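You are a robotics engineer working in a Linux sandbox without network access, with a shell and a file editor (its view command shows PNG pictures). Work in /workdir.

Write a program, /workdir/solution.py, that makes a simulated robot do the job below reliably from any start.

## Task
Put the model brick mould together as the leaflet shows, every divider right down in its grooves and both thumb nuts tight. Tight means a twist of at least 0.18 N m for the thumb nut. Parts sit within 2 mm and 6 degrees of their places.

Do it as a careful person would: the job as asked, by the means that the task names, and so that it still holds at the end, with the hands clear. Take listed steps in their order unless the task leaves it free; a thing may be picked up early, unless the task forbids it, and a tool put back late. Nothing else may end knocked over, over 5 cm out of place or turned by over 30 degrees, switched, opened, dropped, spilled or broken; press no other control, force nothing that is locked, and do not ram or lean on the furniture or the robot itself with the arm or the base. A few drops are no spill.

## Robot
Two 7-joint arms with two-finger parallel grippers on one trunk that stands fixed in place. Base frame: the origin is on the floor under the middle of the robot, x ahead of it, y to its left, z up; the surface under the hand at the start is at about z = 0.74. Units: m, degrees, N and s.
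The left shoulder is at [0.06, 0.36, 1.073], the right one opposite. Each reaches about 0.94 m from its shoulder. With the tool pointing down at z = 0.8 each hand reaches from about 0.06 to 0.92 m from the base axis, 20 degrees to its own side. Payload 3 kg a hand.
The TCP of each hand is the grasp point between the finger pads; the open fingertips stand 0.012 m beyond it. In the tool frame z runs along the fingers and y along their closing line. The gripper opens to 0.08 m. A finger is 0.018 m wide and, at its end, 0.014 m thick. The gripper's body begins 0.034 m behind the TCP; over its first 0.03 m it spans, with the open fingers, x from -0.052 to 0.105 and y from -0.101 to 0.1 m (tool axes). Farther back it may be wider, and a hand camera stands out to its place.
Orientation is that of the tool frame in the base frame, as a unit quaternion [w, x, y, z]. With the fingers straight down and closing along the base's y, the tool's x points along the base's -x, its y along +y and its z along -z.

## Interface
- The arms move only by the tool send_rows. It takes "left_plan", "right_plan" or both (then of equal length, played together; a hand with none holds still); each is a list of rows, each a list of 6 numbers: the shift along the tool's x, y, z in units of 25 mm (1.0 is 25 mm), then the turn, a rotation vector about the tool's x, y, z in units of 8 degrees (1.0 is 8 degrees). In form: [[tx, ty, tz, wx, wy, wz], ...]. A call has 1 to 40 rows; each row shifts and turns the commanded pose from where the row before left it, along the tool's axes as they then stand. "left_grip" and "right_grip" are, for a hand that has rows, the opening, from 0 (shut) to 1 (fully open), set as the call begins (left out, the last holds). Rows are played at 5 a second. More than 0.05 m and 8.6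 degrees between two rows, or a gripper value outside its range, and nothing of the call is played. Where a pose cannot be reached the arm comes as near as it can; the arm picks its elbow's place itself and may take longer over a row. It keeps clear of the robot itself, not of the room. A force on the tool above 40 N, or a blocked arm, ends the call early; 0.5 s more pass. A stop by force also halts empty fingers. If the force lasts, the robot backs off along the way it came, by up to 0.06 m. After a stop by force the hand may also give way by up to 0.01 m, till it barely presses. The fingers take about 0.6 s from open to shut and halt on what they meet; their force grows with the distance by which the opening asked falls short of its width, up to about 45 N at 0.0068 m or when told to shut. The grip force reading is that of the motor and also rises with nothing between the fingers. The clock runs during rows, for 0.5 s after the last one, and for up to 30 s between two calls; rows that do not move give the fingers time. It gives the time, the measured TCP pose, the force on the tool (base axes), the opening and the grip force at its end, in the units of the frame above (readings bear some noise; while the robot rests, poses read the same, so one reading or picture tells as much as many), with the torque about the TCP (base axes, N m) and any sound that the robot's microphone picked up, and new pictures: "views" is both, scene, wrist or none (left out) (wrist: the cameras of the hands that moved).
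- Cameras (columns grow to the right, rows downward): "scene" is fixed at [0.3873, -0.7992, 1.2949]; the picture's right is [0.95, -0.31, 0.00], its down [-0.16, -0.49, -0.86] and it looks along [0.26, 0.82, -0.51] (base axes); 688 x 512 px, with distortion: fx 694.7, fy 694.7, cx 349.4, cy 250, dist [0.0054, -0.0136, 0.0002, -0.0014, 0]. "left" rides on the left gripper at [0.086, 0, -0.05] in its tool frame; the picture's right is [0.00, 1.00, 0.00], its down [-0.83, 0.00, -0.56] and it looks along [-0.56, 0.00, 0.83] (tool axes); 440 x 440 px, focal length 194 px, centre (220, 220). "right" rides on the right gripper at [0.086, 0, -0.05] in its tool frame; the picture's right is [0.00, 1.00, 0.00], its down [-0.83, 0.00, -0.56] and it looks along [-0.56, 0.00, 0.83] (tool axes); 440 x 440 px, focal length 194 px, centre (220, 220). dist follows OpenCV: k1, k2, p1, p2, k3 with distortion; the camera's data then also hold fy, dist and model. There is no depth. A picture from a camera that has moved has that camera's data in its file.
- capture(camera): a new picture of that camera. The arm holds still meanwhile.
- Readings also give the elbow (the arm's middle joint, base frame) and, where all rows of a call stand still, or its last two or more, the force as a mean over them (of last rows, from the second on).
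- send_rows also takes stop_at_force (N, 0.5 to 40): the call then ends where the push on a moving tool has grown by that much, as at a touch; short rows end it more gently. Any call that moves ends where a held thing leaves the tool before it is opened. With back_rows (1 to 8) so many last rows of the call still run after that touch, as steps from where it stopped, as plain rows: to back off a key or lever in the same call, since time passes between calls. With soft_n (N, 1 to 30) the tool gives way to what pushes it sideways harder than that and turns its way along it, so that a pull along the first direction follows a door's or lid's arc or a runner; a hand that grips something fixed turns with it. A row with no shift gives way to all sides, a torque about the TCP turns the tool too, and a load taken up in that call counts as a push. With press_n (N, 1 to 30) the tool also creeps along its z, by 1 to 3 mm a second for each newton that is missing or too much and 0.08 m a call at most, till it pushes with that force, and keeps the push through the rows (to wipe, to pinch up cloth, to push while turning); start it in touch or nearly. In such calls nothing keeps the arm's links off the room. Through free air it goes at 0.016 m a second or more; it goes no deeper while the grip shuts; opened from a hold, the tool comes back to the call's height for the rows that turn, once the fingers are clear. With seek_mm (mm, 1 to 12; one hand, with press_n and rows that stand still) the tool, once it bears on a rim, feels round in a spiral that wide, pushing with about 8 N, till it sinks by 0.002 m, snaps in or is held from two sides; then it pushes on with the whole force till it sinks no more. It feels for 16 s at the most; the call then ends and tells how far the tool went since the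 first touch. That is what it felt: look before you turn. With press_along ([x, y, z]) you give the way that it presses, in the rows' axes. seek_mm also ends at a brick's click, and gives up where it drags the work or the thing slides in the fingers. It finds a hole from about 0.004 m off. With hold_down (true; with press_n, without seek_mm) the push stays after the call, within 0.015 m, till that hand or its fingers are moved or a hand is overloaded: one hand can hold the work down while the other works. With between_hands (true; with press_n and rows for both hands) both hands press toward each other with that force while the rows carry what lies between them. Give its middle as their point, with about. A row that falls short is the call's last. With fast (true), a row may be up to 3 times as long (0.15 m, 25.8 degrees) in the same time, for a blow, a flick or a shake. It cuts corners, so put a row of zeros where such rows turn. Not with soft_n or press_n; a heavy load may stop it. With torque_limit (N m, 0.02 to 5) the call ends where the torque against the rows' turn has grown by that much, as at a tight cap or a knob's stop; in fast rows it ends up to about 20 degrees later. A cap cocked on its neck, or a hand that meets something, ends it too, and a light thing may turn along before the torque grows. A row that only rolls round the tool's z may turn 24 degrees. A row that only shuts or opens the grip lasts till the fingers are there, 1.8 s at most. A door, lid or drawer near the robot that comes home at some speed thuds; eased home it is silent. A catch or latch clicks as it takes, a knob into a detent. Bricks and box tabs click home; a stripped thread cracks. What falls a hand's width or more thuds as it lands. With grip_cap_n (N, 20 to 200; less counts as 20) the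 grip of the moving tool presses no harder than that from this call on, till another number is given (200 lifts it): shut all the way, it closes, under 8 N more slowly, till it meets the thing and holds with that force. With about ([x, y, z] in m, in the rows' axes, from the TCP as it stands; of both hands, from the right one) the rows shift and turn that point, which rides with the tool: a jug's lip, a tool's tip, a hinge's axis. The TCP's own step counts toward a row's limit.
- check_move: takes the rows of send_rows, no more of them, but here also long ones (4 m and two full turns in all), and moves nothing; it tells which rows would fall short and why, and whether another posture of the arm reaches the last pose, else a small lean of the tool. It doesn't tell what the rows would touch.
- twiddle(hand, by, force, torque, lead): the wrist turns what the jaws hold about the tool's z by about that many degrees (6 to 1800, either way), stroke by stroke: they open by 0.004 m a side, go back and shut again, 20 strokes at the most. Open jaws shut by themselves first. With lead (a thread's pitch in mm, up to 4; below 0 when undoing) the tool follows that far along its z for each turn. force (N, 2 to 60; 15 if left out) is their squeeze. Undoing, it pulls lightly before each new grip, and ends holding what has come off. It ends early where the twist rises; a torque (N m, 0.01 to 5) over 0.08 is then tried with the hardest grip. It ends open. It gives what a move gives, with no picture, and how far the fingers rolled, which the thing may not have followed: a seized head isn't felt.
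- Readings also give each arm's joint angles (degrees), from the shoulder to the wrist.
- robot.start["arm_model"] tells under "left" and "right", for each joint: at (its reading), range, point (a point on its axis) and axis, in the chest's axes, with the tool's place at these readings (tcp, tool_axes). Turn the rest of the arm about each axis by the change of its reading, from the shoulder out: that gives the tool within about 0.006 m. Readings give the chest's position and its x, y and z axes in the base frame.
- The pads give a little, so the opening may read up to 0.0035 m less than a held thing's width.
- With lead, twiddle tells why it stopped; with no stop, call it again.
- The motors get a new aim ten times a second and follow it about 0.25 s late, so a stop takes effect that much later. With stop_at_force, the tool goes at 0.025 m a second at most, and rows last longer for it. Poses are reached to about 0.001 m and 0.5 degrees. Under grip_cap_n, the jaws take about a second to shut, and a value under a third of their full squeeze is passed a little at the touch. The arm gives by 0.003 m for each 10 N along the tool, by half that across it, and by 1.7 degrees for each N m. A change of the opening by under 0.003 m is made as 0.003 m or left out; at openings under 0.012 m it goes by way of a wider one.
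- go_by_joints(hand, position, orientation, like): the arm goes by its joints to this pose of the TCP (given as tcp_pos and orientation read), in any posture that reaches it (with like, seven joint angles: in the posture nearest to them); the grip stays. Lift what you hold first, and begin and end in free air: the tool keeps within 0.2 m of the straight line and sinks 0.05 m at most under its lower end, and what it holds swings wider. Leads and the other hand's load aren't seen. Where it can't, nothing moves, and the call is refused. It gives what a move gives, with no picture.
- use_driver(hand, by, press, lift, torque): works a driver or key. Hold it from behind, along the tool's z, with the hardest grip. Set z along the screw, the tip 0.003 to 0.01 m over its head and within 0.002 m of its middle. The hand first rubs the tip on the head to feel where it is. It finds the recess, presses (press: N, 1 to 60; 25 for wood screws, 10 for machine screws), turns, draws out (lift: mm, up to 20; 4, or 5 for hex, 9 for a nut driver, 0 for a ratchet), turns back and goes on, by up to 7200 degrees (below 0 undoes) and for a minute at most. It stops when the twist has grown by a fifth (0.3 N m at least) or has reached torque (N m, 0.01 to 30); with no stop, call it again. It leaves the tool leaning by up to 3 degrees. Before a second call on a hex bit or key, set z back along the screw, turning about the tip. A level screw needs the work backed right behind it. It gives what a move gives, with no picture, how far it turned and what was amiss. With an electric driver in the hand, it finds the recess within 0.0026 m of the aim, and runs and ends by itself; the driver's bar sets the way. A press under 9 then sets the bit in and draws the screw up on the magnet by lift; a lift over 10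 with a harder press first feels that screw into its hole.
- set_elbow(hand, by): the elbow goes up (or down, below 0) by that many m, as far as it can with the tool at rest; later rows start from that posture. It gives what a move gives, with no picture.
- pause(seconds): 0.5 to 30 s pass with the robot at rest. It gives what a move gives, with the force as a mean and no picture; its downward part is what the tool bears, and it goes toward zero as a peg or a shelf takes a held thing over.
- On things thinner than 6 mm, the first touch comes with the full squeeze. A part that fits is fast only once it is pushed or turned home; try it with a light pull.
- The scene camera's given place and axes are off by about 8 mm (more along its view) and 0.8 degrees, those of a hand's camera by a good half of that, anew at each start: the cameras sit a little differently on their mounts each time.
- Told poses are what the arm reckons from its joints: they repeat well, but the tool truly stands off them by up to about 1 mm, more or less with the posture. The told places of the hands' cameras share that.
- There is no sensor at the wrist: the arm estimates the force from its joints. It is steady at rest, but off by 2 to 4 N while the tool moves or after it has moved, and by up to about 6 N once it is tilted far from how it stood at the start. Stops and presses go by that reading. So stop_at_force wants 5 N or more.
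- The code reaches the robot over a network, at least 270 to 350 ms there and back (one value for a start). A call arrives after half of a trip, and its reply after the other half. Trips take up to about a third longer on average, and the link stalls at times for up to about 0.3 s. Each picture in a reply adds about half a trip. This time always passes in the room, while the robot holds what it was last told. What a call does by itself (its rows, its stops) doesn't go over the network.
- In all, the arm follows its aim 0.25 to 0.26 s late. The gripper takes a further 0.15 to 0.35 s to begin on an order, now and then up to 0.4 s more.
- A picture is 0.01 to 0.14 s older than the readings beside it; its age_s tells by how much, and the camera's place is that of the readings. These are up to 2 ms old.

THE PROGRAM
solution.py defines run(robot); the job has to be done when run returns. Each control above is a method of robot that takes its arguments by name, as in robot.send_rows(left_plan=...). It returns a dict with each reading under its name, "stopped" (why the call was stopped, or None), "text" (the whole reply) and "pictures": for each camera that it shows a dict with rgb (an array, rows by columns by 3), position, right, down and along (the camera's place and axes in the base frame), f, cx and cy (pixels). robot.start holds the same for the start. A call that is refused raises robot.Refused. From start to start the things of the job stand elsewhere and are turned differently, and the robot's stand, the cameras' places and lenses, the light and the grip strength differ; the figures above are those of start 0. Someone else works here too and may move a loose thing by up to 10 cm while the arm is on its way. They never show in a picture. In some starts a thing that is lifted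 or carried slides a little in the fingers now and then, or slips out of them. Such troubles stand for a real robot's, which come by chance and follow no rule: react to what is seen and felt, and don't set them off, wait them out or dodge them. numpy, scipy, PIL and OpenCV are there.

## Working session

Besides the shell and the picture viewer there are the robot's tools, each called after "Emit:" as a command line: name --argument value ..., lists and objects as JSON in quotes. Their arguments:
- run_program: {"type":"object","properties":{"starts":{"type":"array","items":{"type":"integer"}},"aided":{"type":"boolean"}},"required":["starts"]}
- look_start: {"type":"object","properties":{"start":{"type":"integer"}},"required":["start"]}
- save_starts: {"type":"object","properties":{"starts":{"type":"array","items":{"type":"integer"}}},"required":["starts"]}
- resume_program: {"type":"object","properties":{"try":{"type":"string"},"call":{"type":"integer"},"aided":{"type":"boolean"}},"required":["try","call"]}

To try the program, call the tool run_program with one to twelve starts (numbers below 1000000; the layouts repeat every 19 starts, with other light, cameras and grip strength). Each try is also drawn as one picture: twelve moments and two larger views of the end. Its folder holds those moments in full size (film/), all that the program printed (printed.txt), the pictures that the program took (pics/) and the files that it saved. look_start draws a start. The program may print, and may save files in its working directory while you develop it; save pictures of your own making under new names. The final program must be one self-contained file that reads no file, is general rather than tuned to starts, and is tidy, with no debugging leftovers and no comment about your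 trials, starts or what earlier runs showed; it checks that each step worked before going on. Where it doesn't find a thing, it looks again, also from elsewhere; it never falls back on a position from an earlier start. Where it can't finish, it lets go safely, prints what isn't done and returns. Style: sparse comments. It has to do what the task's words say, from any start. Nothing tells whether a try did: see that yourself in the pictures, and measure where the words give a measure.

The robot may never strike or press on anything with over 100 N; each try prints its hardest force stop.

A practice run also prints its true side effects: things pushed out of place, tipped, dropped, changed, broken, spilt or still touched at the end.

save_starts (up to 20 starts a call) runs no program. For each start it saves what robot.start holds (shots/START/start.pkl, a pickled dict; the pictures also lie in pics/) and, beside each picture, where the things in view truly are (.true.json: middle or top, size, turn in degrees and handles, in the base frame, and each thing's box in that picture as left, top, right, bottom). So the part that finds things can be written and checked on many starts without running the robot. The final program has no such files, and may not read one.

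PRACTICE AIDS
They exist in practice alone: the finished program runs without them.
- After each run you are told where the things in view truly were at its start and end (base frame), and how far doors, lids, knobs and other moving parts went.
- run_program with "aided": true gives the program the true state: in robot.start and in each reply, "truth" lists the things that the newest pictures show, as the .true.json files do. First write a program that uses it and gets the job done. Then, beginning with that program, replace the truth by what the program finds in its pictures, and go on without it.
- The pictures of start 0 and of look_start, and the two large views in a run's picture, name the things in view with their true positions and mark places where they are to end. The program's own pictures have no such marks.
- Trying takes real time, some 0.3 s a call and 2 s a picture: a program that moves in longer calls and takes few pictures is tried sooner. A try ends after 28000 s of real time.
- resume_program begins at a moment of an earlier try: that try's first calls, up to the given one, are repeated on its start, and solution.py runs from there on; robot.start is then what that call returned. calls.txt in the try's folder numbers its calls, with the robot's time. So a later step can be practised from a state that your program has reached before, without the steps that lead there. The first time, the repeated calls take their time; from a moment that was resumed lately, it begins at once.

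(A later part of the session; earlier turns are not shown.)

```bash
cd /workdir; cat src/e_arm.py src/f_plan.py
```

```text
# ---------------------------------------------------------------- arms

ROW = np.array([25, 25, 25, 8, 8, 8.0])


class Setback(Exception):
    """A step didn't work; the job looks again and goes on."""


class Arm:
    """Rows count from the pose last commanded, so the arm keeps that pose as `aim`.

    `load` is the part in the fingers, with its pose in the hand's frame.
    """

    def __init__(self, robot, name):
        self.robot, self.name = robot, name
        self.side = 1 if name == 'left' else -1
        self.shoulder = np.array([60.0, 360 * self.side, 1073])
        self.home = shift(590, 480 * self.side, 930) @ DOWN
        self.mount, self.skew, self.bias, self.table_colour = MOUNT, np.zeros(6), 0.0, None
        self.load = self.grasp = None
        self.read(robot.start)
        self.aim = self.pose

    def read(self, reply):
        w, *xyz = reply[self.name + '_orientation']
        place = np.array(reply[self.name + '_tcp_pos']) * 1000 - [0, 0, self.bias]
        self.pose = frame(Rotation.from_quat([*xyz, w]).as_matrix(), place)
        self.gap = reply[self.name + '_finger_gap'] * 1000
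        self.reply = reply
        return reply

    def holds(self, width):
        return max(width - 3.6, 1.5) < self.gap < width + 2 and self.reply[self.name + '_grip_force'] > 5

    def middle_yaw(self, T):
        d = T[:3, 3] - 207 * T[:3, 2] - self.shoulder
        return np.degrees(np.arctan2(d[1], d[0])) - 45 * self.side

    def posture(self, T):
        """Place, yaw within the wrist's range, and lean about the yawed x and y."""
        up = T @ DOWN
        axis = np.cross([0, 0, 1], up[:3, 2])
        lean = axis / max(norm(axis), 1e-9) * slant(up)
        middle = self.middle_yaw(T)
        yaw = middle + wrap(heading(twist(np.r_[0, 0, 0, -lean]) @ up) - middle)
        return np.r_[T[:3, 3], yaw, apply(turn('z', -yaw), lean)[:2]]

    def slack(self, T):
        """How many mm of reach are left at this pose; negative beyond the wrist's range, too."""
        d = T[:3, 3] - 207 * T[:3, 2] - self.shoulder
        a = d @ T[:3, 2]
        wrist = 155 - abs(self.posture(T)[3] - self.middle_yaw(T))
        return min(719.4 - np.hypot(a, norm(d - a * T[:3, 2]) - 88), 2 * wrist, 260 + self.side * T[1, 3])

    def route(self, start, *goals, step=40):
        poses = [start]
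        for goal in goals:
            a, b = self.posture(poses[-1]), self.posture(goal)
            n = int(max(1, np.ceil(norm((b - a)[:3]) / step), np.ceil((abs(b - a)[3] + norm((b - a)[4:])) / 8)))
            poses += [upright(*q[:4]) @ twist(np.r_[0, 0, 0, q[4:], 0]) @ DOWN for q in np.linspace(a, b, n + 1)[1:]]
        return poses[1:]

    def rows(self, poses):
        return {self.name + '_plan': [(untwist(inv(a) @ b) / ROW).tolist() for a, b in zip([self.aim] + poses, poses)]}

    def can_follow(self, *goals):
        poses = self.route(self.aim, *goals, step=400)
        poses = poses[::-1][::-(-len(poses) // 40)][::-1]
        reply = self.robot.check_move(**self.rows(poses))
        note('check', self.name, reply['text'][:150].replace('\n', '|'))  # dbg
        return not any('fall short' in key for key in reply)

    def play(self, poses, grip=None, **options):
        """Sends the hand through these poses. True if nothing stopped it."""
        if grip is not None:
            options[self.name + '_grip'] = float(np.clip(grip / 80, 0, 1))
        for i in range(0, len(poses), 40):
            part = poses[i:i + 40]
            reply = self.read(self.robot.send_rows(**self.rows(part), **options))
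            self.aim = part[-1]
            if reply['stopped'] or 'press_n' in options or norm((self.pose - self.aim)[:3, 3]) > 8:
                note('  stop', self.name, reply['time'], (self.pose - self.aim)[:3, 3], reply[self.name + '_ft_force'], self.gap, str(reply['stopped'])[:90])  # dbg
                self.aim = self.pose
            if self.load and not self.holds(self.grasp.width):
                raise Setback(f'the {self.load.shape.name} slipped out of the fingers')
            if reply['stopped']:
                return False
        return True

    def go(self, *goals, step=40, **options):
        poses = self.route(self.aim, *goals, step=step)
        return self.play(poses + poses[-1:], **options)

    def move(self, *goals, **options):
        if not self.go(*goals, **options):
            raise Setback(f'the {self.name} hand met something')

    def feel(self, goal, step=1.5, force=7):
        """Goes slowly and ends at a touch. Gives the way that was left."""
        self.go(goal, step=step, stop_at_force=force)
        return norm((self.pose - goal)[:3, 3])

    def grip(self, opening):
        return self.play([self.aim] * 3, grip=opening)

    def shut(self, width):
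        """Closes on a part, the last of the way from rest. A stop by force halts the fingers, hence the second order."""
        if 18 < width + 4 < self.gap - 4:
            self.grip(width + 4)
        if not self.grip(0):
            self.grip(0)
        return self.holds(width)

    def let_go(self, opening):
        self.load = None
        self.grip(opening)

    def look(self, free=True):
        view = View(self, self.robot.capture(camera=self.name)['pictures'][self.name])
        view.tag, view.truth = self.robot.count, self.robot.truth  # dbg
        if free:
            self.aim = view.tool
        return view


def viewpoint(target, yaw, distance, pitch=0.0):
    """The hand pose whose camera looks at the target from that distance."""
    camera = upright(*target, yaw) @ DOWN @ turn('y', pitch) @ frame(MOUNT[:3, :3])
    return camera @ shift(z=-distance) @ inv(MOUNT)


# ---------------------------------------------------------------- choosing grasps

# `hold` is the hand's pose in the part's frame once shut; `reach` the one it comes in, maybe rolled.
Grasp = collections.namedtuple('Grasp', 'cost hold reach width opening thin fitting')
Contact = collections.namedtuple('Contact', 'cost frame width deepest fitting')


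@functools.cache
def contacts(shape):
    """All ways of pinching a part, as hand frames with their origin at the contact."""
    found, axes = {}, np.eye(3)
    for k, (axis, width, deepest, points) in enumerate(shape.pinches):
        y, z = axes[axis], axes[1] if axis == 2 else -axes[2]
        for twin, point, angle, side in itertools.product(shape.twins, points, range(-180, 180, 15), (0, 180)):
            T = twin @ frame(np.c_[np.cross(y, z), y, z], point) @ turn('y', angle) @ turn('z', side)
            fitting = k == 0 and abs(angle) <= (0 if shape is NUT else 30)
            slope = 0 if shape is NUT and axis == 2 else abs((angle + 45) % 90 - 45)
            cost, key = 0.5 * slope + 0.15 * abs(point[0]) + 3 * (not fitting), tuple(T.round(3).flat)
            if fitting or key not in found:
                found[key] = Contact(cost, T, width, deepest, fitting)
    return list(found.values())


def strain(arm, hand):
    """How awkward a pose is for an arm; infinite out of reach."""
    slack = arm.slack(hand)
    if slack < 3:
        return np.inf
    return 0.8 * max(0, 20 - slack) + 0.1 * slant(hand @ DOWN) + 0.02 * abs(arm.posture(hand)[3] - arm.middle_yaw(hand))


def widest(hand, width, others, margins):
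    """The widest of these openings that leaves the fingers room, and that room."""
    best = (-np.inf, 0)
    for margin in margins:
        opening = min(width + 2 * margin, 80)
        room = clearance(hand_at(hand, opening), others, 2.5)
        if room > best[0] + 0.3:
            best = room, opening
        if room >= 2.5:
            break
    return best[::-1]


def make_grasp(contact, roll, part, others, seated=None):
    """The deepest grasp at this contact for which there is room, at the seat too if one is given."""
    shape, width = part.shape, contact.width
    back = -contact.frame[:3, 2]
    above = min((shape.bounds[int(b > 0), k] - contact.frame[k, 3]) / b for k, b in enumerate(back) if abs(b) > 0.01)
    for deep in [contact.deepest] + [d for d in (4.6, 3.2, 2.2, 1.3, 0.3, -0.7) if d < contact.deepest]:
        bite = deep + above - width / 2 * np.sin(np.radians(abs(roll)))
        reach, hold = (contact.frame @ turn('x', r) @ shift(z=deep - 12) for r in (roll, 0))
        if bite < 2.3:
            break
        if min(clearance(hand_at(part.pose @ reach, width + 4), others, 1),
               clearance(hand_at(hold, width + 4), [(shape, np.eye(4))], 1)) < 0.45:
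            continue
        if seated and clearance(hand_at(seated[0] @ hold, width + 3.5), seated[1], 1) < 0.8:
            continue
        opening, room = widest(part.pose @ reach, width, others, (8, 5, 3, 2))
        leaflet = clearance(hand_at(part.pose @ reach, opening)[:1], others)
        cost = 25 / bite + 2 * (2.5 - room) + 12 / (opening - width) + 2 * (10 - leaflet)
        return Grasp(cost, hold, reach, width, opening, bite < 5, contact.fitting)


def approaches(arms, part, fitting):
    """Cost, arm, contact and roll of each way in which a hand reaches the part from above."""
    found = []
    for contact in contacts(part.shape):
        if contact.fitting < fitting or (part.pose @ contact.frame)[2, 2] > -0.6:
            continue
        for arm, roll in itertools.product(arms, (0,) if in_holder(*part) else (0, -6, 6, -11, 11, -15, 15)):
            cost = contact.cost + abs(roll) + strain(arm, part.pose @ contact.frame @ turn('x', roll) @ shift(z=-6))
            if cost < np.inf:
                found.append((cost, arm, contact, roll))
    return sorted(found, key=lambda f: f[0])


def seatings(arm, shape, hold, plate, seats):
    """Cost, seat and the part's pose on the plate for each seat that the arm reaches with this hold."""
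    options = [(strain(arm, plate @ seat @ twin @ hold), seat, seat @ twin)
               for seat in seats for twin in shape.twins if (twin @ hold)[2, 2] < -0.8]
    return sorted((o for o in options if o[0] < np.inf), key=lambda o: o[0])


def best_pick(arms, part, others, plate=None, seats=None, extra=None):
    """The best (arm, grasp): one that can fit the part if seats are given. `extra` adds to a grasp's cost."""
    best, least = None, np.inf
    for cost, arm, contact, roll in approaches(arms, part, seats is not None):
        if cost + 3 > least:
            break
        seated = None
        if seats is not None:
            options = seatings(arm, part.shape, contact.frame @ shift(z=-6), plate, seats)
            if not options or cost + options[0][0] + 3 > least:
                continue
            cost, seated = cost + options[0][0], (plate @ options[0][2], others)
        grasp = make_grasp(contact, roll, part, others, seated)
        if grasp and cost + grasp.cost < least:
            cost += grasp.cost + (extra(arm, grasp) if extra else 0)
            if cost < least:
                best, least = (arm, grasp), cost
    return best


def best_drag(arms, part, others):
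    """Arm, pose and shift with which the shut fingertips pull a part out into the open, or None."""
    shape, X = part.shape, apply(part.pose, part.shape.points)
    tall = [(s, T) for s, T in others if s not in (DESK, BOARD)]
    least = min(clearance([(shape, shift(z=1.5) @ part.pose)], others), 0) - 0.5
    ways = []
    for angle in range(0, 360, 15):
        for length in range(10, 101, 10):
            way = shift(*apply(turn('z', angle), [length, 0, 0]))
            moved, x = [(shape, shift(z=1.5) @ way @ part.pose)], apply(way, part.middle)[0]
            if clearance(moved, others) < least or x < 400:
                break
            ways.append((clearance(moved, tall, 60) + 0.1 * min(length, 50) - 0.03 * length - 0.1 * max(x - 650, 0), way))
    touches = []
    for offset in (0, -0.25, 0.25):
        for spot in apply(part.pose, shape.middle + offset * np.diag(shape.bounds[1] - shape.bounds[0])):
            under = X[norm((X - spot)[:, :2], axis=1) < 9]
            for arm, yaw, lean in itertools.product(arms, range(0, 360, 30), (0, -25, 25)) if len(under) else ():
                hand = upright(*spot[:2], under[:, 2].max(), yaw) @ DOWN @ turn('y', lean) @ shift(9 * np.sign(lean), 0, -12)
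                touches.append((strain(arm, hand) + 20 * abs(offset), arm, hand))
    touches = [t[1:] for t in sorted(touches, key=lambda t: t[0]) if t[0] < np.inf and clearance(hand_at(t[2], 0), others, 2) > 1.5]
    for _, way in sorted(ways, key=lambda w: -w[0])[:40]:
        for arm, hand in touches[:60]:
            path = [shift(*way[:3, 3] * k / 4) @ hand for k in (4, 3, 2, 1)]
            if arm.slack(path[0]) > 3 and all(clearance(hand_at(T, 0), others, 2) > 1.5 for T in path):
                return arm, hand, way


def best_take(taker, shape, given, plate, seats, mould):
    """Cost and grasp with which a second hand takes a part over so as to fit it, or to stand it up."""
    best, giver = (np.inf, None), hand_at(given.hold, given.width + 12)
    for contact in sorted((c for c in contacts(shape) if c.fitting), key=lambda c: c.cost):
        hold = contact.frame @ shift(z=contact.deepest - 12 - 9 * np.sin(np.radians(min(slant(contact.frame @ DOWN), 180 - slant(contact.frame @ DOWN)))))
        if contact.cost > best[0] or hold[:3, 2] @ given.hold[:3, 2] > 0.3:
            continue
        options = [o for o in seatings(taker, shape, hold, plate, seats)[:1]
                   if clearance(hand_at(plate @ o[2] @ hold, contact.width + 3.5), mould, 1) > 0.8]
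        cost = contact.cost + (options[0][0] if options else np.inf if shape in HOLDERS else 25)
        if cost < best[0]:
            opening = min(contact.width + 14, 80)
            hands = [hand_at(hold @ shift(z=-back), opening) for back in (0, 20, 45)]
            palms = min(clearance(hands[0][:1], giver, 25), clearance(hands[0], giver[:1], 25))
            cost += 0.6 * (25 - palms)
            if palms > 7 and cost < best[0] and all(clearance(h, giver, 3) > 2 for h in hands):
                best = cost, Grasp(cost, hold, hold, contact.width, opening, False, True)
    return best


def meetings(giver, taker, given, taken, place):
    """Poses of the part in the air at which both hands can hold it, the easiest first."""
    z1, z2 = given[:3, 2], taken[:3, 2]
    across = (z1 - z2) / norm(z1 - z2)
    down = z1 + z2 if norm(z1 + z2) > 0.2 else np.cross(across, given[:3, 0])
    down = down / norm(down)
    base = frame(np.c_[[giver.side, 0, 0], [0, -giver.side, 0], [0, 0, -1]] @ np.c_[np.cross(across, down), across, down].T)
    base = base @ shift(*-(given[:3, 3] + taken[:3, 3]) / 2)
    options = []
    for yaw, tip, swing in itertools.product((0, -25, 25, -50, 50), (0, -15, 15), range(-180, 180, 20)):
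        pose = shift(*place) @ turn('z', yaw) @ turn('x', tip) @ turn('y', swing) @ base
        hands = ((giver, pose @ given), (taker, pose @ taken))
        if all(slant(T @ DOWN) < 96 and arm.slack(T) > 25 for arm, T in hands):
            options.append((sum(strain(arm, T) + 0.3 * max(0, 90 - arm.slack(T)) for arm, T in hands)
                            + 0.1 * (abs(yaw) + abs(tip)), pose))
    return [pose for _, pose in sorted(options, key=lambda o: o[0])]
```

```bash
cd /workdir; head -c 29000 src/g_job.py
```

```text
# ---------------------------------------------------------------- the job

CENTRE = np.array([680.0, 40, 750])
BENCH = np.array([470.0, 30, TABLE])
PLATE_Z = TABLE + 2
TORQUE = 0.3
LEAD = 1.25


class Job:
    def __init__(self, robot):
        self.robot = robot
        self.arms = [Arm(robot, 'right'), Arm(robot, 'left')]
        self.plate = self.leaflet = None
        self.fixed = [(DESK, shift(z=TABLE))]
        self.loose, self.built = [], []
        self.todo = list(SEATS)
        self.last_seen = None

    def mould(self):
        return [(shape, self.plate @ T) for shape, T in [(PLATE, np.eye(4)), *self.built]] if self.plate is not None else []

    def things(self, but=None):
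        return self.fixed + self.mould() + [t for t in self.loose if t is not but]

    def seats(self, shape):
        return [T for s, T in self.todo if s is shape]

    def other(self, arm):
        return self.arms[arm is self.arms[0]]

    # ---- moving about

    def aloft(self, arm, hand):
        """The nearest pose at which hand and load clear everything on the table."""
        bodies = hand_at(hand, 80) + ([(arm.load.shape, hand @ arm.load.pose)] if arm.load else [])
        X = np.concatenate([apply(T, corners(b)) for s, T in bodies for b in s.boxes])
        ceiling = max([TABLE + 57] + [apply(T, s.corners)[:, 2].max() for s, T in self.things() if s is not LEAFLET]) + 15
        move = shift(z=max(0, ceiling - X[:, 2].min()))
        if self.leaflet is not None:
            move[0, 3] = -max(0, apply(inv(self.leaflet) @ move, X)[:, 0].max() + 12) / self.leaflet[0, 0]
        return move @ hand

    def travel(self, arm, goal, grip=None):
        start = self.aloft(arm, arm.aim)
        over = [self.aloft(arm, T) for T in arm.route(start, self.aloft(arm, goal), step=28 if arm.load else 40)]
        poses = arm.route(arm.aim, start, step=20) + arm.route(start, *over, step=48) + arm.route(over[-1], goal, goal, step=20)
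        if not arm.play(poses, grip=grip):
            raise Setback(f'the {arm.name} hand met something')

    def park(self, arm):
        if norm((arm.aim - arm.home)[:3, 3]) > 20:
            self.travel(arm, arm.home)

    def look_from(self, arm, hand, grip=None):
        """Takes a picture from as near this pose as the arm gets."""
        self.park(self.other(arm))
        excess = wrap(arm.posture(hand)[3] - arm.middle_yaw(hand))
        hand = shift(*hand[:3, 3]) @ turn('z', np.clip(excess, -140, 140) - excess) @ frame(hand[:3, :3])
        hand = self.aloft(arm, hand)
        for _ in range(60):
            if arm.slack(hand) < 12:
                hand = shift(*(5 * (arm.shoulder - hand[:3, 3]) / norm((arm.shoulder - hand[:3, 3])[:2]))[:2]) @ hand
        self.travel(arm, hand, grip)
        return arm.look()

    def survey(self, arm, centre, distance):
        yaws = sorted((-75, 0, 75), key=lambda yaw: abs(yaw - arm.posture(arm.aim)[3]))
        yaws = [yaws[0], 0, -yaws[0]] if yaws[0] else [75, 0, -75]
        return [self.look_from(arm, viewpoint([*centre[:2], TABLE + 10], yaw, distance), None if arm.load else 80) for yaw in yaws]

    # ---- finding things

    def fit_mould(self, views, pose, doubt, others=()):
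        pose = upright(*pose[:2, 3], PLATE_Z, heading(pose))
        return align(views, [(PLATE, np.eye(4)), *self.built], pose, [*self.loose, *others], pose,
                     [doubt, doubt, 0.7, 0.1, 0.1, doubt / 2.5], (12, 5) if doubt > 2 else (5,))

    def register(self, view, doubt, others=()):
        """Corrects the picture's pose so that the mould appears where it is believed to be."""
        fit = self.fit_mould([view], self.plate, doubt, others)
        view.drift = inv(view.tool) @ self.plate @ inv(fit.pose) @ view.hand
        return fit.quality > 0.12

    def find_mould(self, arm):
        """Looks for the plate afresh, from further off."""
        for shift_by, yaw in ((0, 0), (-60, 40), (60, -40)):
            view = self.look_from(arm, viewpoint(CENTRE + [0, shift_by, 0], yaw, 330))
            score, pose = find_slab([view], PLATE, 'mould', CENTRE, 300)
            fit = max((self.fit_mould([view], pose @ T, 4) for T in (np.eye(4), HALF)), key=lambda f: f.evidence)
            note('mould', fit.pose[:3, 3], heading(fit.pose), score, fit.quality)  # dbg
            if score > 0.5 and fit.quality > 0.15:
                self.plate = fit.pose
                return
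        raise Setback('the mould plate is not to be seen')

    def set_up(self, arm):
        """Learns how this hand's camera sits, from the fingers and the plate. Gives the wide picture."""
        for attempt in range(4):
            arm.mount = MOUNT
            wide = self.look_from(arm, viewpoint(CENTRE + [0, 50 * (-1) ** attempt * (attempt > 1), 0], 0, 330), 80)
            arm.table_colour = np.log(np.median(wide.smooth[:120], (0, 1)) + 4)
            rough_mount(wide)
            score, plate = find_slab([wide], PLATE, 'grey', CENTRE, 300)
            if score < 0.5:
                continue
            self.plate = plate = self.fit_mould([wide], plate, 4).pose
            s = -arm.side
            views = [self.look_from(arm, viewpoint(plate[:3, 3] + [x, s * y, 16], s * yaw, distance, pitch), gap)
                     for x, y, yaw, distance, pitch, gap in ((-20, 0, 0, 190, 0, 80), (-20, -40, -45, 190, -10, 40),
                                                             (0, -40, 30, 160, -25, 80), (0, -40, 90, 170, -25, 80))]
            match_readings([wide, *views])
            self.plate = self.fit_mould([wide], plate, 4).pose
            for view in views:
                self.register(view, 5)
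            plate = calibrate(views, self.plate)
            arm.bias += plate[2, 3] - PLATE_Z
            arm.aim = views[-1].tool
            fits = [self.fit_mould([view], plate, 0.5) for view in views]
            note('setup', arm.name, score, plate[:3, 3], heading(plate), untwist(inv(MOUNT) @ arm.mount), arm.skew, np.array([f.quality for f in fits]))  # dbg
            if min(f.quality for f in fits) > 0.1:
                self.plate = fits[0].pose
                return wide
        raise Setback('the mould plate is not to be seen')

    def collect(self, views, shapes, centre, radius, tidy=False):
        """Adds the missing parts of these shapes that the pictures show to the loose ones."""
        for tint in dict.fromkeys(shape.tint for shape in shapes):
            kinds = [shape for shape in PARTS if shape.tint == tint and self.seats(shape)]
            missing = sum(len(self.seats(s)) - sum(t.shape is s for t in self.loose) for s in kinds)
            if missing > 0:
                self.loose += find_parts(views, kinds, centre, radius, self.things(), missing, tidy)

    def explore(self):
        pictures, boards = [], []
        for arm in self.arms:
            self.park(self.other(arm))
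            wide = self.set_up(arm)
            pictures.append(wide)
            self.leaflet = find_leaflet(pictures, self.plate)[1]
            near = self.plate[:3, 3] + [0, 285 * arm.side, 0]
            near[0] = 710
            views = self.survey(arm, near, 270)
            pictures += views
            score, board = find_slab(views, BOARD, 'wood', near, 200)
            fit = align(views, [(BOARD, np.eye(4))], board, [], board, [3, 3, 0.3, 0.05, 0.05, 1.5])
            note('board', score, fit.pose[:3, 3], heading(fit.pose), fit.quality)  # dbg
            if score > 0.5:
                self.fixed.append((BOARD, upright(*fit.pose[:2, 3], TABLE, heading(fit.pose))))
            boards.append((views, fit.pose[:3, 3]))
        self.leaflet = find_leaflet(pictures, self.plate)[1]
        self.fixed.append((LEAFLET, self.leaflet))
        note('leaflet', self.leaflet[:3, 3], heading(self.leaflet))  # dbg
        for views, centre in boards[::-1]:
            self.collect(views, PARTS[1:] + PARTS[:1], centre, 170, True)
        self.fixed += [(HOLDERS[t.shape], t.pose) for t in self.loose if in_holder(*t)]

    def search(self, shape, enough):
        """Looks round the table, beginning where the part was last, till enough of its kind are known."""
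        x, y = self.plate[:2, 3]
        places = [(self.last_seen, 210)] * (self.last_seen is not None)
        places += [(T[:3, 3], 270) for s, T in self.fixed if s is BOARD][::-1 if shape in HOLDERS else 1]
        places += [(self.plate[:3, 3], 240)] + [(np.array([480, y + dy, 0]), 270) for dy in (0, -280, 280)]
        places += [(np.array([700, y + dy, 0]), 270) for dy in (-480, 480)]
        for centre, distance in places:
            if sum(t.shape is shape for t in self.loose) >= enough:
                break
            note('search', shape.name, centre)  # dbg
            arm = self.arms[int(centre[1] > 20)]
            self.collect(self.survey(arm, centre, distance), [shape], centre, 0.7 * distance)
        self.last_seen = None

    def lose(self, part, why):
        self.loose.remove(part)
        self.last_seen = part.middle
        raise Setback(f'the {part.shape.name} {why}')

    # ---- handling

    def pick(self, arm, part, grasp):
        shape, others = part.shape, self.things(part)
        level = lies_level(shape, part.pose, others)
        hand = part.pose @ grasp.reach
        above = upright(*hand[:3, 3] + [0, 0, 60], arm.posture(hand)[3]) @ DOWN @ shift(-62)
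        views = [self.look_from(arm, above, max(grasp.opening, 40))]
        first = refine(views, shape, part.pose, others, 3.5, level)
        note('pick', shape.name, arm.name, views[0].tag, level, 'q %.2f' % first.quality, offset(shape, part.pose, first.pose), 'hand', arm.posture(hand), 'open', grasp.opening, grasp.hold[:3, 3])  # dbg
        if first.quality < 0.12:
            self.lose(part, 'is not where it was')
        self.travel(arm, first.pose @ grasp.reach @ shift(z=-28), grasp.opening)
        views.append(arm.look())
        second = refine(views[1:], shape, first.pose, others, 2, level)
        both = refine(views, shape, first.pose, others, 1.5, level)
        note('  near', 'q %.2f %.2f' % (second.quality, both.quality), offset(shape, first.pose, second.pose), offset(shape, first.pose, both.pose))  # dbg
        if second.quality < 0.2 or apart(shape, first.pose, second.pose) > 4:
            self.lose(part, 'has been moved')
        rival = max((refine(views, shape, T, others, 1.5, level) for T in flips(shape, both.pose)[1:]),
                    key=lambda f: f.evidence, default=both)
        if rival.evidence > 1.12 * both.evidence:
            part.pose = rival.pose
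            raise Setback(f'the {shape.name} lies the other way round')
        moved, part.pose = apart(shape, part.pose, both.pose), both.pose
        hand = part.pose @ grasp.reach
        if moved > 4 and (clearance(hand_at(hand, grasp.opening), others) < 0.3 or arm.slack(hand) < 2):
            raise Setback(f'the {shape.name} needs another grasp')
        arm.move(hand @ shift(z=-22), step=10)
        held = arm.feel(shift(z=-1.0 * grasp.thin) @ hand, 3) < 4 and arm.shut(grasp.width)
        note('  shut', arm.pose[2, 3] - hand[2, 3], arm.gap, 'rival %.2f' % (rival.evidence / both.evidence))  # dbg
        if not held:
            arm.grip(grasp.opening)
            self.lose(part, 'was missed')
        self.loose.remove(part)
        arm.load, arm.grasp = Thing(shape, inv(grasp.hold)), grasp

    def drag(self, part):
        plan = best_drag(self.arms, part, self.things(part))
        if plan is None:
            self.lose(part, 'is out of reach')
        arm, hand, way = plan
        self.park(self.other(arm))
        self.travel(arm, shift(z=22) @ hand, 0)
        left = arm.feel(shift(z=-4) @ hand)
        note('drag', part.shape.name, arm.name, arm.posture(hand), way[:3, 3], 'left %.1f' % left)  # dbg
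        arm.go(way @ arm.aim, step=3, press_n=7, press_along=(-arm.aim[2, :3]).tolist())
        arm.move(shift(z=25) @ arm.aim, step=6)
        part.pose = way @ part.pose
        self.lose(part, 'had to be pulled into the open')

    def measure_load(self, arm, view):
        """Finds how the part sits in the fingers, where it may have slid or swung."""
        shape, view.load = arm.load.shape, []
        pose = view.hand @ inv(arm.grasp.hold)
        pivot = view.hand @ shift(z=6) @ turn('y', np.degrees(np.arctan2(-view.hand[2, 0], -view.hand[2, 2])))
        sideways = 0.4 + arm.grasp.thin + 2 * (not arm.grasp.fitting)
        best = None
        for sigma in ([sideways, 0.3, 2.2, 0.5, 1.8, 0.1 if shape is NUT else 0.8], [sideways + 0.3, 0.6, 4, 2, 12, 2]):
            fit = align([view], [(shape, np.eye(4))], pose, self.mould(), pivot, sigma)
            note('  load', view.tag, untwist(inv(pivot) @ fit.pose @ inv(pose) @ pivot), 'q %.2f' % fit.quality)  # dbg
            if best is None or fit.quality > max(best.quality + 0.15, 0.3):
                best = fit
            if best.quality > 0.35:
                break
        arm.load.pose = inv(view.hand) @ best.pose
        view.load = [tuple(arm.load)]

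    def measure_both(self, arm, views):
        """Fits the load and the mould in the same picture, so that the camera's errors cancel."""
        dump(self, 'both', arm, views)  # dbg
        self.measure_load(arm, views[-1])
        fit = self.fit_mould(views, self.plate, 2.5)
        note('  plate', untwist(inv(self.plate) @ fit.pose), 'q %.2f' % fit.quality, *versus(views[-1], fit.pose, arm.load.shape, views[-1].hand @ arm.load.pose))  # dbg
        if fit.quality > 0.12:
            self.plate = fit.pose
        return fit.quality > 0.12

    def put_down(self, arm):
        """Sets the load on the free table in front, where both hands reach it."""
        shape = arm.load.shape
        self.travel(arm, self.aloft(arm, arm.aim))
        self.measure_load(arm, arm.look())
        held, options = arm.load.pose, []
        for rest, yaw, dx, dy in itertools.product(shape.rests, range(0, 360, 30), (0, -40, 40), range(-180, 181, 60)):
            pose = shift(*BENCH + [dx, dy, 0]) @ turn('z', yaw) @ rest @ shift(*-shape.middle)
            pose = shift(z=TABLE - apply(pose, shape.corners)[:, 2].min()) @ pose
            hand = pose @ inv(held)
            if slant(hand @ DOWN) < 50:
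                options.append((strain(arm, hand) + slant(hand @ DOWN) + 0.1 * (abs(dx) + abs(dy)) + 15 * abs(pose[0, 0]), pose))
        around = self.things()[1:]
        pose = next((pose for _, pose in sorted(options, key=lambda o: o[0]) if clearance(
            [(shape, pose), *hand_at(pose @ inv(held), 80)], around, 20) >= 20), None)
        if pose is None:
            raise Setback('there is no room to put a part down')
        hand = pose @ inv(held)
        self.travel(arm, shift(z=14) @ hand)
        left = arm.feel(shift(z=-6) @ hand)
        note('down', shape.name, pose[:3, 3], slant(pose), arm.posture(hand), 'left %.1f' % left)  # dbg
        arm.let_go(min(80, arm.grasp.width + 16))
        self.loose.append(Thing(shape, pose))
        arm.move(arm.aim @ shift(z=-30), step=10)

    def hand_over(self, giver, taken):
        taker, shape = self.other(giver), giver.load.shape
        self.travel(giver, self.aloft(giver, giver.aim))
        self.measure_load(giver, giver.look())
        given = inv(giver.load.pose)
        for pose in meetings(giver, taker, given, taken.hold, BENCH + [30, 0, 130])[:12]:
            rise = max((self.aloft(arm, pose @ T) - pose @ T)[2, 3] for arm, T in ((giver, given), (taker, taken.hold)))
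            pose = shift(z=rise) @ pose
            ways = [pose @ taken.hold @ shift(z=z) for z in (-150, 0)]
            if giver.can_follow(pose @ given, pose @ given @ shift(z=-90)) and taker.can_follow(*ways):
                break
        else:
            raise Setback('the hands cannot meet')
        note('meet', giver.posture(pose @ given), taker.posture(pose @ taken.hold), taken.hold[:3, 3])  # dbg
        self.travel(giver, pose @ given)
        view = giver.look()
        self.measure_load(giver, view)
        pose = view.hand @ giver.load.pose
        fingers, views = hand_at(view.hand, giver.gap), []
        self.travel(taker, pose @ taken.hold @ shift(z=-150), taken.opening)
        for back in (70, 26):
            taker.move(pose @ taken.hold @ shift(z=-back), step=20)
            views.append(taker.look())
            fit = align(views, [(shape, np.eye(4))], pose, fingers, pose @ shift(*shape.middle), [2.5] * 3 + [1.5] * 3)
            note('  take', views[-1].tag, offset(shape, pose, fit.pose), 'q %.2f' % fit.quality)  # dbg
            if fit.quality < 0.15:
                raise Setback(f'the {shape.name} is not seen in the other hand')
            pose = fit.pose
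        taker.move(pose @ taken.hold @ shift(z=-20), step=10)
        held = taker.feel(pose @ taken.hold, 3) < 4 and taker.shut(taken.width)
        note('  taken', taker.gap, taker.reply[taker.name + '_ft_force'])  # dbg
        if not held:
            taker.grip(taken.opening)
            raise Setback(f'the {shape.name} was missed in the other hand')
        giver.let_go(min(80, giver.grasp.width + 12))
        taker.load, taker.grasp = Thing(shape, inv(taken.hold)), taken
        giver.move(giver.aim @ shift(z=-30), step=8)
        giver.move(giver.aim @ shift(z=-100))
        self.park(giver)

    def insert(self, arm):
        """Lowers the load into an open seat. Gives that seat, or None if the arm reaches none."""
        shape = arm.load.shape
        self.park(self.other(arm))

        def goal(height):
            return shift(z=height) @ self.plate @ place @ inv(arm.load.pose)

        for attempt in range(4):
            options = seatings(arm, shape, arm.grasp.hold, self.plate, self.seats(shape))
            if not options:
                return None
            _, seat, place = options[0]
            over = self.aloft(arm, goal(shape.entry + 15))
            self.travel(arm, max((over @ shift(x) for x in (25, 12, 0)), key=lambda T: min(arm.slack(T), 8)))
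            views = [arm.look()]
            if not self.measure_both(arm, views):
                self.find_mould(arm)
                continue
            arm.move(self.aloft(arm, goal(0)), goal(shape.entry + 4), step=12)
            if not self.measure_both(arm, [*views, arm.look()]):
                continue
            arm.move(goal(shape.entry + 2), step=3)
            arm.feel(goal(-2), force=12)
            for sway in (1.8, 3.2, None):
                view = arm.look(False)
                self.measure_both(arm, [view])
                error = apply(inv(self.plate) @ view.hand @ arm.load.pose, shape.middle) - apply(place, shape.middle)
                note('  depth', error, 'F', arm.reply[arm.name + '_ft_force'])  # dbg
                if error[2] < (8.3 if shape is NUT else 1.4 if sway else 5) and norm(error[:2]) < 3:
                    return seat
                if sway:
                    self.wiggle(arm, sway)
            arm.move(shift(z=shape.entry + 6 - error[2]) @ arm.aim, step=4)
        raise Setback(f'the {shape.name} does not go in')

    def wiggle(self, arm, sway):
        """Presses lightly while working the part to and fro along the plate."""
        across = 0.3 + 0.3 * sway
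        angle = np.degrees(0.8 / arm.load.shape.lever[2])
        centre = upright(*(arm.aim @ arm.load.pose)[:3, 3], heading(self.plate))
        poses = [centre @ upright(sway * np.sin(a), across * np.sin(5 * a), 0, angle * np.sin(3 * a)) @ inv(centre) @ arm.aim
                 for a in np.linspace(0, 2 * np.pi, 40)]
        arm.play(poses, press_n=9, press_along=(-arm.aim[2, :3]).tolist())

    def right_spine(self):
        """The spine may lean in its groove until a divider holds it; a fingertip's edge nudges it upright."""
        seat = self.built[0][1]
        for _ in range(5):
            hands = [(arm, self.plate @ T @ shift(15, 0, 75) @ DOWN) for arm in self.arms for T in (np.eye(4), HALF)]
            arm, hand = min(hands, key=lambda h: strain(*h) + norm((h[0].aim - h[1])[:3, 3]) / 20)
            pose = self.judge([self.look_from(arm, hand, 80)], SPINE, seat)
            if pose is None:
                self.find_mould(arm)
                continue
            top = apply(inv(self.plate) @ pose, [0, 0, 29])
            if abs(top[1]) < 2.5:
                return
            side, away = np.sign(top[1]), np.sign(self.plate[0, 1])
            face = 3 / np.tan(np.radians(35 if side != away else 55))
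            edge = self.plate @ shift(19, side * (abs(top[1]) + 2.5 + face), top[2] - 3)
            tips = [edge @ turn('x', 35 * away) @ DOWN @ shift(0, 54 * away, -12) @ T for T in (np.eye(4), HALF)]
            arm, tip = min(itertools.product(self.arms, tips), key=lambda h: strain(*h))
            note('nudge', arm.name, top, arm.posture(tip))  # dbg
            self.look_from(arm, shift(z=25) @ tip, 80)
            across = shift(*self.plate[:3, 1] * -side * abs(top[1]))
            arm.move(shift(z=4) @ tip, step=10)
            arm.go(tip, across @ tip, shift(z=6) @ across @ tip, step=1, stop_at_force=12)
        raise Setback('the spine does not stand upright')

    def tighten(self, arm, seat):
        """Runs the nut down. The hand creeps as it works, so it is set level with the head again and again."""
        height = (self.plate @ seat @ arm.grasp.hold)[2, 3] + 1.5
        for _ in range(10):
            reply = arm.read(self.robot.twiddle(hand=arm.name, by=1800, lead=LEAD, torque=TORQUE))
            arm.aim = arm.pose
            note('  twiddle', reply['time'], reply.get('fingers rolled'), reply['stopped'], arm.pose[:3, 3])  # dbg
            if 'torque' in str(reply['stopped']):
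                return True
            arm.go(upright(*arm.pose[:2, 3], height, arm.posture(arm.pose)[3]) @ DOWN, step=2)
        return False

    def judge(self, views, shape, seat):
        """Pose of the part at a seat as the pictures show it against the mould, or None if it isn't there."""
        dump(self, 'judge', views[0].arm, views, shape, seat)  # dbg
        if not all([self.register(view, 2.5, [(shape, self.plate @ seat)] * (shape is not SPINE)) for view in views]):
            return None
        pose, rest = self.plate @ seat, [(s, T) for s, T in self.mould() if not (s is shape is SPINE)]
        sigma = np.r_[0.7, 0.7, 2.5, np.minimum(np.degrees(2 / shape.lever[:2]), 3), np.degrees(0.7 / shape.lever[2])]
        starts = [pose @ shift(z=2) @ turn('x', lean) @ shift(z=-2) for lean in ((0, -12, 12) if shape is SPINE else (0,))]
        fits = [align(views, [(shape, np.eye(4))], T, rest, T @ shift(*shape.middle), sigma) for T in starts]
        fit = max(fits, key=lambda f: f.evidence)
        note('judge', shape.name, views[0].tag, offset(shape, pose, fit.pose), 'apart %.1f q' % apart(shape, pose, fit.pose), [round(float(f.quality), 2) for f in fits], *versus(views[-1], self.plate, shape, fit.pose))  # dbg
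        return fit.pose if fit.quality > 0.1 else None

    def inspect(self, arm, shape, seat):
        """Judges the seat from where the hand is and from the side; twice, as the plate may have slid."""
        for _ in range(2):
            yaw, target = arm.posture(arm.aim)[3], apply(self.plate @ seat, shape.middle)
            yaw += 80 if yaw < arm.middle_yaw(arm.aim) else -80
            views = [arm.look(), self.look_from(arm, viewpoint(target, yaw, 130, -10), 80)]
            fit = self.fit_mould(views, self.plate, 4, [(shape, self.plate @ seat)])
            if fit.quality > 0.12:
                self.plate = fit.pose
                pose = self.judge(views, shape, seat)
                if pose is not None:
                    return pose
            self.find_mould(arm)
            self.look_from(arm, viewpoint(apply(self.plate @ seat, shape.middle), 0, 130, -10))
        self.last_seen = (self.plate @ seat)[:3, 3]
        raise Setback(f'the {shape.name} is not in its seat')

    def finish(self, arm, seat):
        """Lets go of the part in its seat, tightens it if it is a nut, and checks that it sits right."""
        shape, hand = arm.load.shape, arm.aim
        opening = widest(hand, arm.grasp.width, self.mould(), (5, 3, 1.75))[0]
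        tight = True
        if shape is NUT:
            if slant(hand @ DOWN) > 1.5:
                arm.let_go(opening)
                arm.move(upright(*(self.plate @ seat)[:2, 3], hand[2, 3], arm.posture(hand)[3]) @ DOWN, step=2)
            arm.load = None
            tight = self.tighten(arm, seat)
        arm.let_go(opening)
        arm.move(arm.aim @ shift(z=-28), step=7)
        pose = self.inspect(arm, shape, seat)
        if apart(shape, self.plate @ seat, pose, foot=shape is SPINE) > 2.2 or not tight:
            self.loose.append(Thing(shape, pose))
            raise Setback(f'the {shape.name} is not right down')
        self.todo = [(s, T) for s, T in self.todo if T is not seat]
        self.built.append((shape, seat))

    def advance(self, shape):
        """Fits one part of this kind, or brings it a step nearer to that."""
        seats = self.seats(shape)
        if shape in (RAIL, DIVIDER) and not any(s is DIVIDER for s, _ in self.built):
            self.right_spine()
        self.search(shape, len(seats) if self.last_seen is not None else 1)
        parts = [t for t in self.loose if t.shape is shape]
        if not parts:
            raise Setback(f'a {shape.name} is not to be found')
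        part = min(parts, key=lambda t: norm(t.middle - self.plate[:3, 3]))
        others, takes = self.things(part), {}

        def passing(arm, grasp):
            takes[id(grasp)] = best_take(self.other(arm), shape, grasp, self.plate, seats, self.mould())
            return takes[id(grasp)][0]

        plan = best_pick(self.arms, part, others, self.plate, seats)
        direct = plan is not None
        stands = shape not in HOLDERS and any(slant(part.pose @ twin) < 20 for twin in shape.twins)
        if not plan and not stands and (shape is NUT or part.middle[0] < BENCH[0] + 60):
            plan = best_pick(self.arms, part, others, extra=passing)
        taken = takes[id(plan[1])][1] if plan and not direct else None
        plan = plan or best_pick(self.arms, part, others)
        if not plan:
            return self.drag(part)
        arm, grasp = plan
        note('==', shape.name, arm.name, 'direct' if direct else 'pass' if taken else 'stage', arm.reply['time'])  # dbg
        threaded = [T for T in seats if shape is NUT and apart(NUT, self.plate @ T @ shift(z=4), part.pose) < 8]
        self.pick(arm, part, grasp)
        if threaded:
            return self.finish(arm, threaded[0])
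        arm.move(shift(z=18) @ arm.aim, step=6)
        if taken:
            self.hand_over(arm, taken)
            arm = self.other(arm)
        seat = self.insert(arm) if direct or taken else None
        if seat is None:
            self.put_down(arm)
        else:
            self.finish(arm, seat)

    def recover(self):
        """Gets both hands empty and clear."""
        for arm in sorted(self.arms, key=lambda a: a.load is not None):
            if arm.load and not arm.holds(arm.grasp.width):
                self.last_seen, arm.load = arm.pose[:3, 3], None
            if slant(arm.aim @ DOWN) > 35 and not arm.load:
                arm.go(arm.aim @ shift(z=-100), step=15)
                self.park(arm)
            if arm.load:
                self.put_down(arm)

    def build(self):
        self.explore()
        tries = collections.Counter()
        while self.todo:
            shape = self.todo[0][0]
            tries[len(self.todo)] += 1
            if tries[len(self.todo)] > 12:
                raise Setback(f'the {shape.name} could not be fitted')
            try:
                self.recover()
                self.advance(shape)
            except Setback as setback:
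                note('!!', setback)  # dbg
                print(setback)


def run(robot):
    robot = Recorder(robot)  # dbg
    job = Job(robot)
    job = hook(job)  # dbg
    try:
        job.build()
    except (Setback, robot.Refused) as trouble:
        print('Giving up:', trouble)
    for step in (job.recover, *(functools.partial(job.park, arm) for arm in job.arms)):
        try:
            step()
        except (Setback, robot.Refused) as trouble:
            print(trouble)
    if job.todo:
        print('Not done:', ', '.join(shape.name for shape, _ in job.todo))
    else:
        print('The mould is together and both nuts are tight.')
```

```bash
cd /workdir; tail -c +29001 src/g_job.py; echo ------; cat dev/mk.sh dev/rec.py dev/dbg.py dev/drop.py dev/ed.py dev/sn.py dev/f1.py dev/ov.sh
```

```text
------
#!/bin/bash
# mk.sh extra-files: builds solution.py from src plus dev extras
cd /workdir; cat src/*.py "$@" > solution.py; python3 -m py_compile solution.py

class Recorder:
    """dev only: logs calls and replies"""
    def __init__(self, robot):
        self._r = robot; self.count = -1; self.truth = None; self.Refused = robot.Refused
        self.start = robot.start
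        self._add('start', {}, robot.start)
    def _add(self, name, k, r):
        d = {a: b for a, b in r.items() if a != 'pictures'}
        d['pictures'] = {c: {**p, 'rgb': cv2.imencode('.png', p['rgb'])[1]} for c, p in (r.get('pictures') or {}).items()}
        import pickle
        self.count += 1; self.truth = r.get('truth')
        with open('log.pkl', 'ab') as f: pickle.dump((name, k, d), f)
    def __getattr__(self, name):
        def f(**k):
            r = getattr(self._r, name)(**k); self._add(name, k, r); return r
        return f

np.set_printoptions(precision=1, suppress=True, linewidth=250)
def note(*a):
    with open('dbg.txt','a') as f: print(*['%.2f'%x if isinstance(x,float) else x for x in a],file=f)
def offset(shape,A,B): return np.r_[apply(inv(A)@B,shape.middle)-shape.middle,untwist(inv(A)@B)[3:]]
def hook(job): return job

def dump(job, kind, arm, views, shape=None, seat=None):
    import pickle
    d = dict(kind=kind, arm=arm.name, mount=arm.mount, bias=arm.bias, skew=arm.skew, colour=arm.table_colour, plate=job.plate,
             views=[(v.tag, v.gap, [(s.name, T) for s, T in v.load]) for v in views], built=[(s.name, T) for s, T in job.built],
             loose=[(t.shape.name, t.pose) for t in job.loose], shape=(shape or arm.load.shape).name, seat=seat,
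             load=arm.load and arm.load.pose, grasp=arm.grasp and tuple(arm.grasp))
    with open('state.pkl', 'ab') as f: pickle.dump(d, f)
def true_place(view, name, near):
    c = [np.array(t['centre']) * 1000 for t in view.truth or [] if t['name'].endswith(name) or name == 'plate' and t['name'] == 'mould plate']
    return min(c, key=lambda p: norm(p - near)) if c else None
def versus(view, plate, shape, pose):
    p, mid = true_place(view, 'plate', 0), apply(pose, shape.middle)
    q = true_place(view, shape.name, mid)
    if p is None or q is None: return []
    p[2] = 742
    return ['| plate err', (plate[:3, 3] - p) @ plate[:3, :3], 'rel err', ((mid - plate[:3, 3]) - (q - p)) @ plate[:3, :3], 'true', (q - p) @ plate[:3, :3]]
def names():
    return {**{s.name: s for s in PARTS}, 'plate': PLATE, 'board': BOARD, 'desk': DESK, 'leaflet': LEAFLET, 'hd': HOLDERS[DIVIDER], 'hs': HOLDERS[SPINE]}
def snapshot(job):
    import pickle
    n = {id(s): k for k, s in names().items()}; pack = lambda L: [(n[id(s)], T) for s, T in L]
    d = dict(call=job.robot.count, plate=job.plate, leaflet=job.leaflet, fixed=pack(job.fixed), loose=pack(job.loose), built=pack(job.built), todo=pack(job.todo), last_seen=job.last_seen,
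             arms=[dict(mount=a.mount, skew=a.skew, bias=a.bias, table_colour=a.table_colour, aim=a.aim) for a in job.arms])
    with open('snap.pkl', 'ab') as f: pickle.dump(d, f)
def restore(job, d):
    n = names(); un = lambda L: [(n[s], T) for s, T in L]
    job.plate, job.leaflet, job.last_seen = d['plate'], d['leaflet'], d['last_seen']
    job.fixed, job.built, job.todo, job.loose = un(d['fixed']), un(d['built']), un(d['todo']), [Thing(*x) for x in un(d['loose'])]
    for a, s in zip(job.arms, d['arms']): a.__dict__.update(s); a.read(a.reply)

DROP_P = dict(spine=0.9, rail=0.55, divider=0.45, bar=0.5, nut=0.55)
def hook(job):
    """dev only: lets go of parts on the way, to practise the recovery"""
    rng = np.random.default_rng(int(sum(job.robot.start['left_joint angles']) * 10 + job.robot.start['right_tcp_pos'][0] * 1e4))
    st = dict(armed=False, done=set(), n=collections.Counter())
    insert, advance = job.insert, job.advance
    def my_insert(arm):
        key = len(job.todo)
        st['armed'] = key not in st['done'] and rng.random() < DROP_P[arm.load.shape.name]
        st['done'].add(key)
        return insert(arm)
    def my_advance(shape):
        st['n'][len(job.todo)] += 1
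        snapshot(job)
        if st['n'][len(job.todo)] > 7:
            note('#### SKIP', shape.name)
            job.todo.pop(0); job.last_seen = None
            bad = [t for t in job.loose if t.shape is shape and not in_holder(*t) and not lies_level(shape, t.pose, job.things(t))]
            for t in bad: job.loose.remove(t); job.fixed.append(tuple(t))
            return
        return advance(shape)
    job.insert, job.advance = my_insert, my_advance
    for arm in job.arms:
        def my_play(poses, grip=None, arm=arm, play=arm.play, **o):
            if st['armed'] and arm.load:
                st['armed'] = False
                k = int(rng.integers(1, len(poses) - 1))
                play(poses[:k])
                note('#### DROP', arm.load.shape.name, k, len(poses), arm.pose[:3, 3], job.robot.count)
                play(poses[k:k + 3], grip=min(80, arm.grasp.width + 14))
            return play(poses, grip, **o)
        arm.play = my_play
    return job

def sub(p,a,b,cnt=1):
    p='/workdir/src/'+p+'.py'; s=open(p).read(); assert a in s,(p,a); open(p,'w').write(s.replace(a,b,cnt))
def between(p,a,b,new):
    p='/workdir/src/'+p+'.py'; s=open(p).read(); i=s.index(a); j=s.index(b,i) if b else len(s); open(p,'w').write(s[:i]+new+s[j:])
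import sys,time; sys.path.insert(0,'/workdir/dev')
from st import *
m.note=lambda *a:None; m.snapshot=lambda *a:None
class Run:
    def __init__(s,name):
        s.d='/workdir/runs/'+name; s.name=name; s.L=rawlog(s.d); s.snaps=[]
        with open(s.d+'/snap.pkl','rb') as f:
            while True:
                try: s.snaps.append(pickle.load(f))
                except EOFError: break
    def job(s,call):
        d=[x for x in s.snaps if x['call']<=call] or s.snaps[:1]; d=d[-1]
        job=m.Job(types.SimpleNamespace(start=s.L[0][2])); m.restore(job,d); return job
    def views(s,job,tags):
        out=[]
        for t in tags:
            if s.L[t][2]['pictures'] and t: out.append(view_at(s.L,t,job.arms['left' in s.L[t][2]['pictures']]))
        return out
def truth_pose(v,shape,near):
    c=[t for t in v.truth if t['name'].endswith(shape.name)]
    t=min(c,key=lambda t:np.linalg.norm(np.array(t['centre'])*1000-near)); return np.array(t['centre'])*1000,t['yaw'],t['tilt']
import re
def pseudo(d):
    """a first snapshot for runs that kept none"""
    S=states(d); txt=open(d+'/dbg.txt').read(); num=lambda s:[float(x) for x in re.findall(r'-?\d+\.?\d*',s)]
    fixed=[('desk',m.shift(z=740))]
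    for l in txt.split('\n'):
        if l.startswith('board'): v=num(l); fixed.append(('board',m.upright(v[1],v[2],740,v[4])))
        if l.startswith('leaflet'): v=num(l); lf=m.upright(*v[:4])@m.turn('y',34); fixed.append(('leaflet',lf))
    arms=[]
    for n in('right','left'):
        s=next(s for s in S if s.arm==n); arms.append(dict(mount=s.mount,skew=getattr(s,'skew',np.zeros(6)),bias=s.bias,table_colour=s.colour))
    return dict(call=34,plate=S[0].plate,leaflet=lf,fixed=fixed,loose=[],built=[],todo=[(s.name,T) for s,T in m.SEATS],last_seen=None,arms=arms)
_init=Run.__init__
def init(s,name):
    if glob.glob('/workdir/runs/'+name+'/snap.pkl'): return _init(s,name)
    s.d='/workdir/runs/'+name; s.name=name; s.L=rawlog(s.d); s.snaps=[pseudo(s.d)]; s.only_first=True
Run.__init__=init
def surveys(R):
    """(tags, centre, distance) of each set of three views about one point"""
    caps=[(i,h,p) for i,(n,k,r) in enumerate(R.L) if i for h,p in r['pictures'].items()]; out=[]; k=0
    while k+2<len(caps):
        t=caps[k:k+3]; P=[np.array(p['position'])*1000 for _,_,p in t]; A=[np.array(p['along']) for _,_,p in t]
        D=[(750-p[2])/a[2] for p,a in zip(P,A)]; C=[p+d*a for p,d,a in zip(P,D,A)]; Y=[np.degrees(np.arctan2(a[1],a[0])) for a in A]
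        if len({h for _,h,_ in t})==1 and t[2][0]-t[0][0]<7 and min(D)>170 and np.ptp(D)<12 and np.ptp(C,axis=0).max()<70 and all(abs(m.wrap(Y[i]-Y[i+1]))>35 for i in(0,1)):
            out.append(([i for i,_,_ in t],np.median(C,0),np.mean(D))); k+=3
        else: k+=1
    return out
def cases(R):
    for tags,c,D in surveys(R):
        first=tags[0]<R.snaps[0]['call']
        if not first and getattr(R,'only_first',0): return
        job=R.job(tags[0])
        if first: job.loose=[]; job.fixed=[(s,T) for s,T in job.fixed if s not in m.HOLDERS.values()]
        V=R.views(job,tags); shapes=list(m.PARTS[1:]+m.PARTS[:1]) if first else [job.todo[0][0]]; rad=170 if first else 0.7*D
        if first: c=min((T[:3,3] for s,T in job.fixed if s is m.BOARD),key=lambda p:np.linalg.norm(p-c))
        true={}
        for v in V:
            for t in v.truth or []:
                for s in m.PARTS:
                    p=np.array(t['centre'])*1000
                    if t['name'].endswith(s.name) and not any(q is s and np.linalg.norm(m.apply(T,q.middle)-p)<8 for q,T in job.things()): true[tuple(p.round(-1))+(s.name,)]=(s,p,t.get('yaw'),t.get('tilt'))
        true=list(true.values()); want=[t for t in true if t[0] in shapes and abs(t[1]-c)[:2].max()<rad-15]
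        yield types.SimpleNamespace(R=R,tags=tags,job=job,V=V,shapes=shapes,c=c,rad=rad,first=first,true=true,want=want)
from sn import *
import multiprocessing as mp
mode=sys.argv[1]; names=[d.split('/')[-1] for p in sys.argv[2:] for d in sorted(glob.glob('/workdir/runs/'+p))]
import os
if os.environ.get("V"): m.note=lambda *a: print("      ",*a,flush=True)
def work(name):
    try: R=Run(name)
    except StopIteration: return ''
    out=[]; seen=set(); n=ok=0; t0=time.time()
    for C in cases(R):
        key=tuple(tuple(t[1].round(-1)) for t in C.want)
        if C.first!=(mode=='first') or not C.want or key in seen: continue
        seen.add(key); n0=len(C.job.loose); C.job.collect(C.V,C.shapes,C.c,C.rad,C.first); F=C.job.loose[n0:]
        for s,p,yaw,tilt in C.want:
            f=min([t for t in F if t.shape is s],key=lambda t:np.linalg.norm(t.middle-p),default=None); n+=1
            if f is None or np.linalg.norm(f.middle-p)>45: out.append(f'{name} {C.tags[0]} MISS {s.name} {p} {tilt}'); continue
            e=np.linalg.norm(f.middle-p); sl=m.slant(f.pose); dt=abs(sl-tilt) if s is not m.BAR else min(abs(sl-tilt),abs(180-sl-tilt))
            dy=abs(m.wrap(m.heading(f.pose)-yaw-90*(s is m.BAR))); dy=dy if s is m.RAIL else min(dy,180-dy)
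            if e>4 or dt>8 or (tilt<5 and s is not m.NUT and dy>5): out.append(f'{name} {C.tags[0]} OFF {s.name} {p} {tilt} err {f.middle-p} slant {sl:.0f} dyaw {dy:.0f}')
            else: ok+=1
        for f in F:
            if not any(s is f.shape and np.linalg.norm(f.middle-p)<45 for s,p,_,_ in C.true): out.append(f'{name} {C.tags[0]} PHANTOM {f.shape.name} {f.middle}')
    return '\n'.join(out+[f'{name}: {ok}/{n} {time.time()-t0:.0f}s'])
with mp.Pool(1 if os.environ.get("V") else 2) as P:
    for r in P.imap(work,names): print(r,flush=True)
#!/bin/bash
# ov.sh DIR first last: the main lines of a debug log
grep -n "" /workdir/runs/$1/dbg.txt | sed -n "${2:-1},${3:-99999}p" | grep -E "^[0-9]+:(==|!!|####|found|search|drag|down|meet|nudge|mould|check${4:+|$4})" | cut -c1-${W:-150}
```

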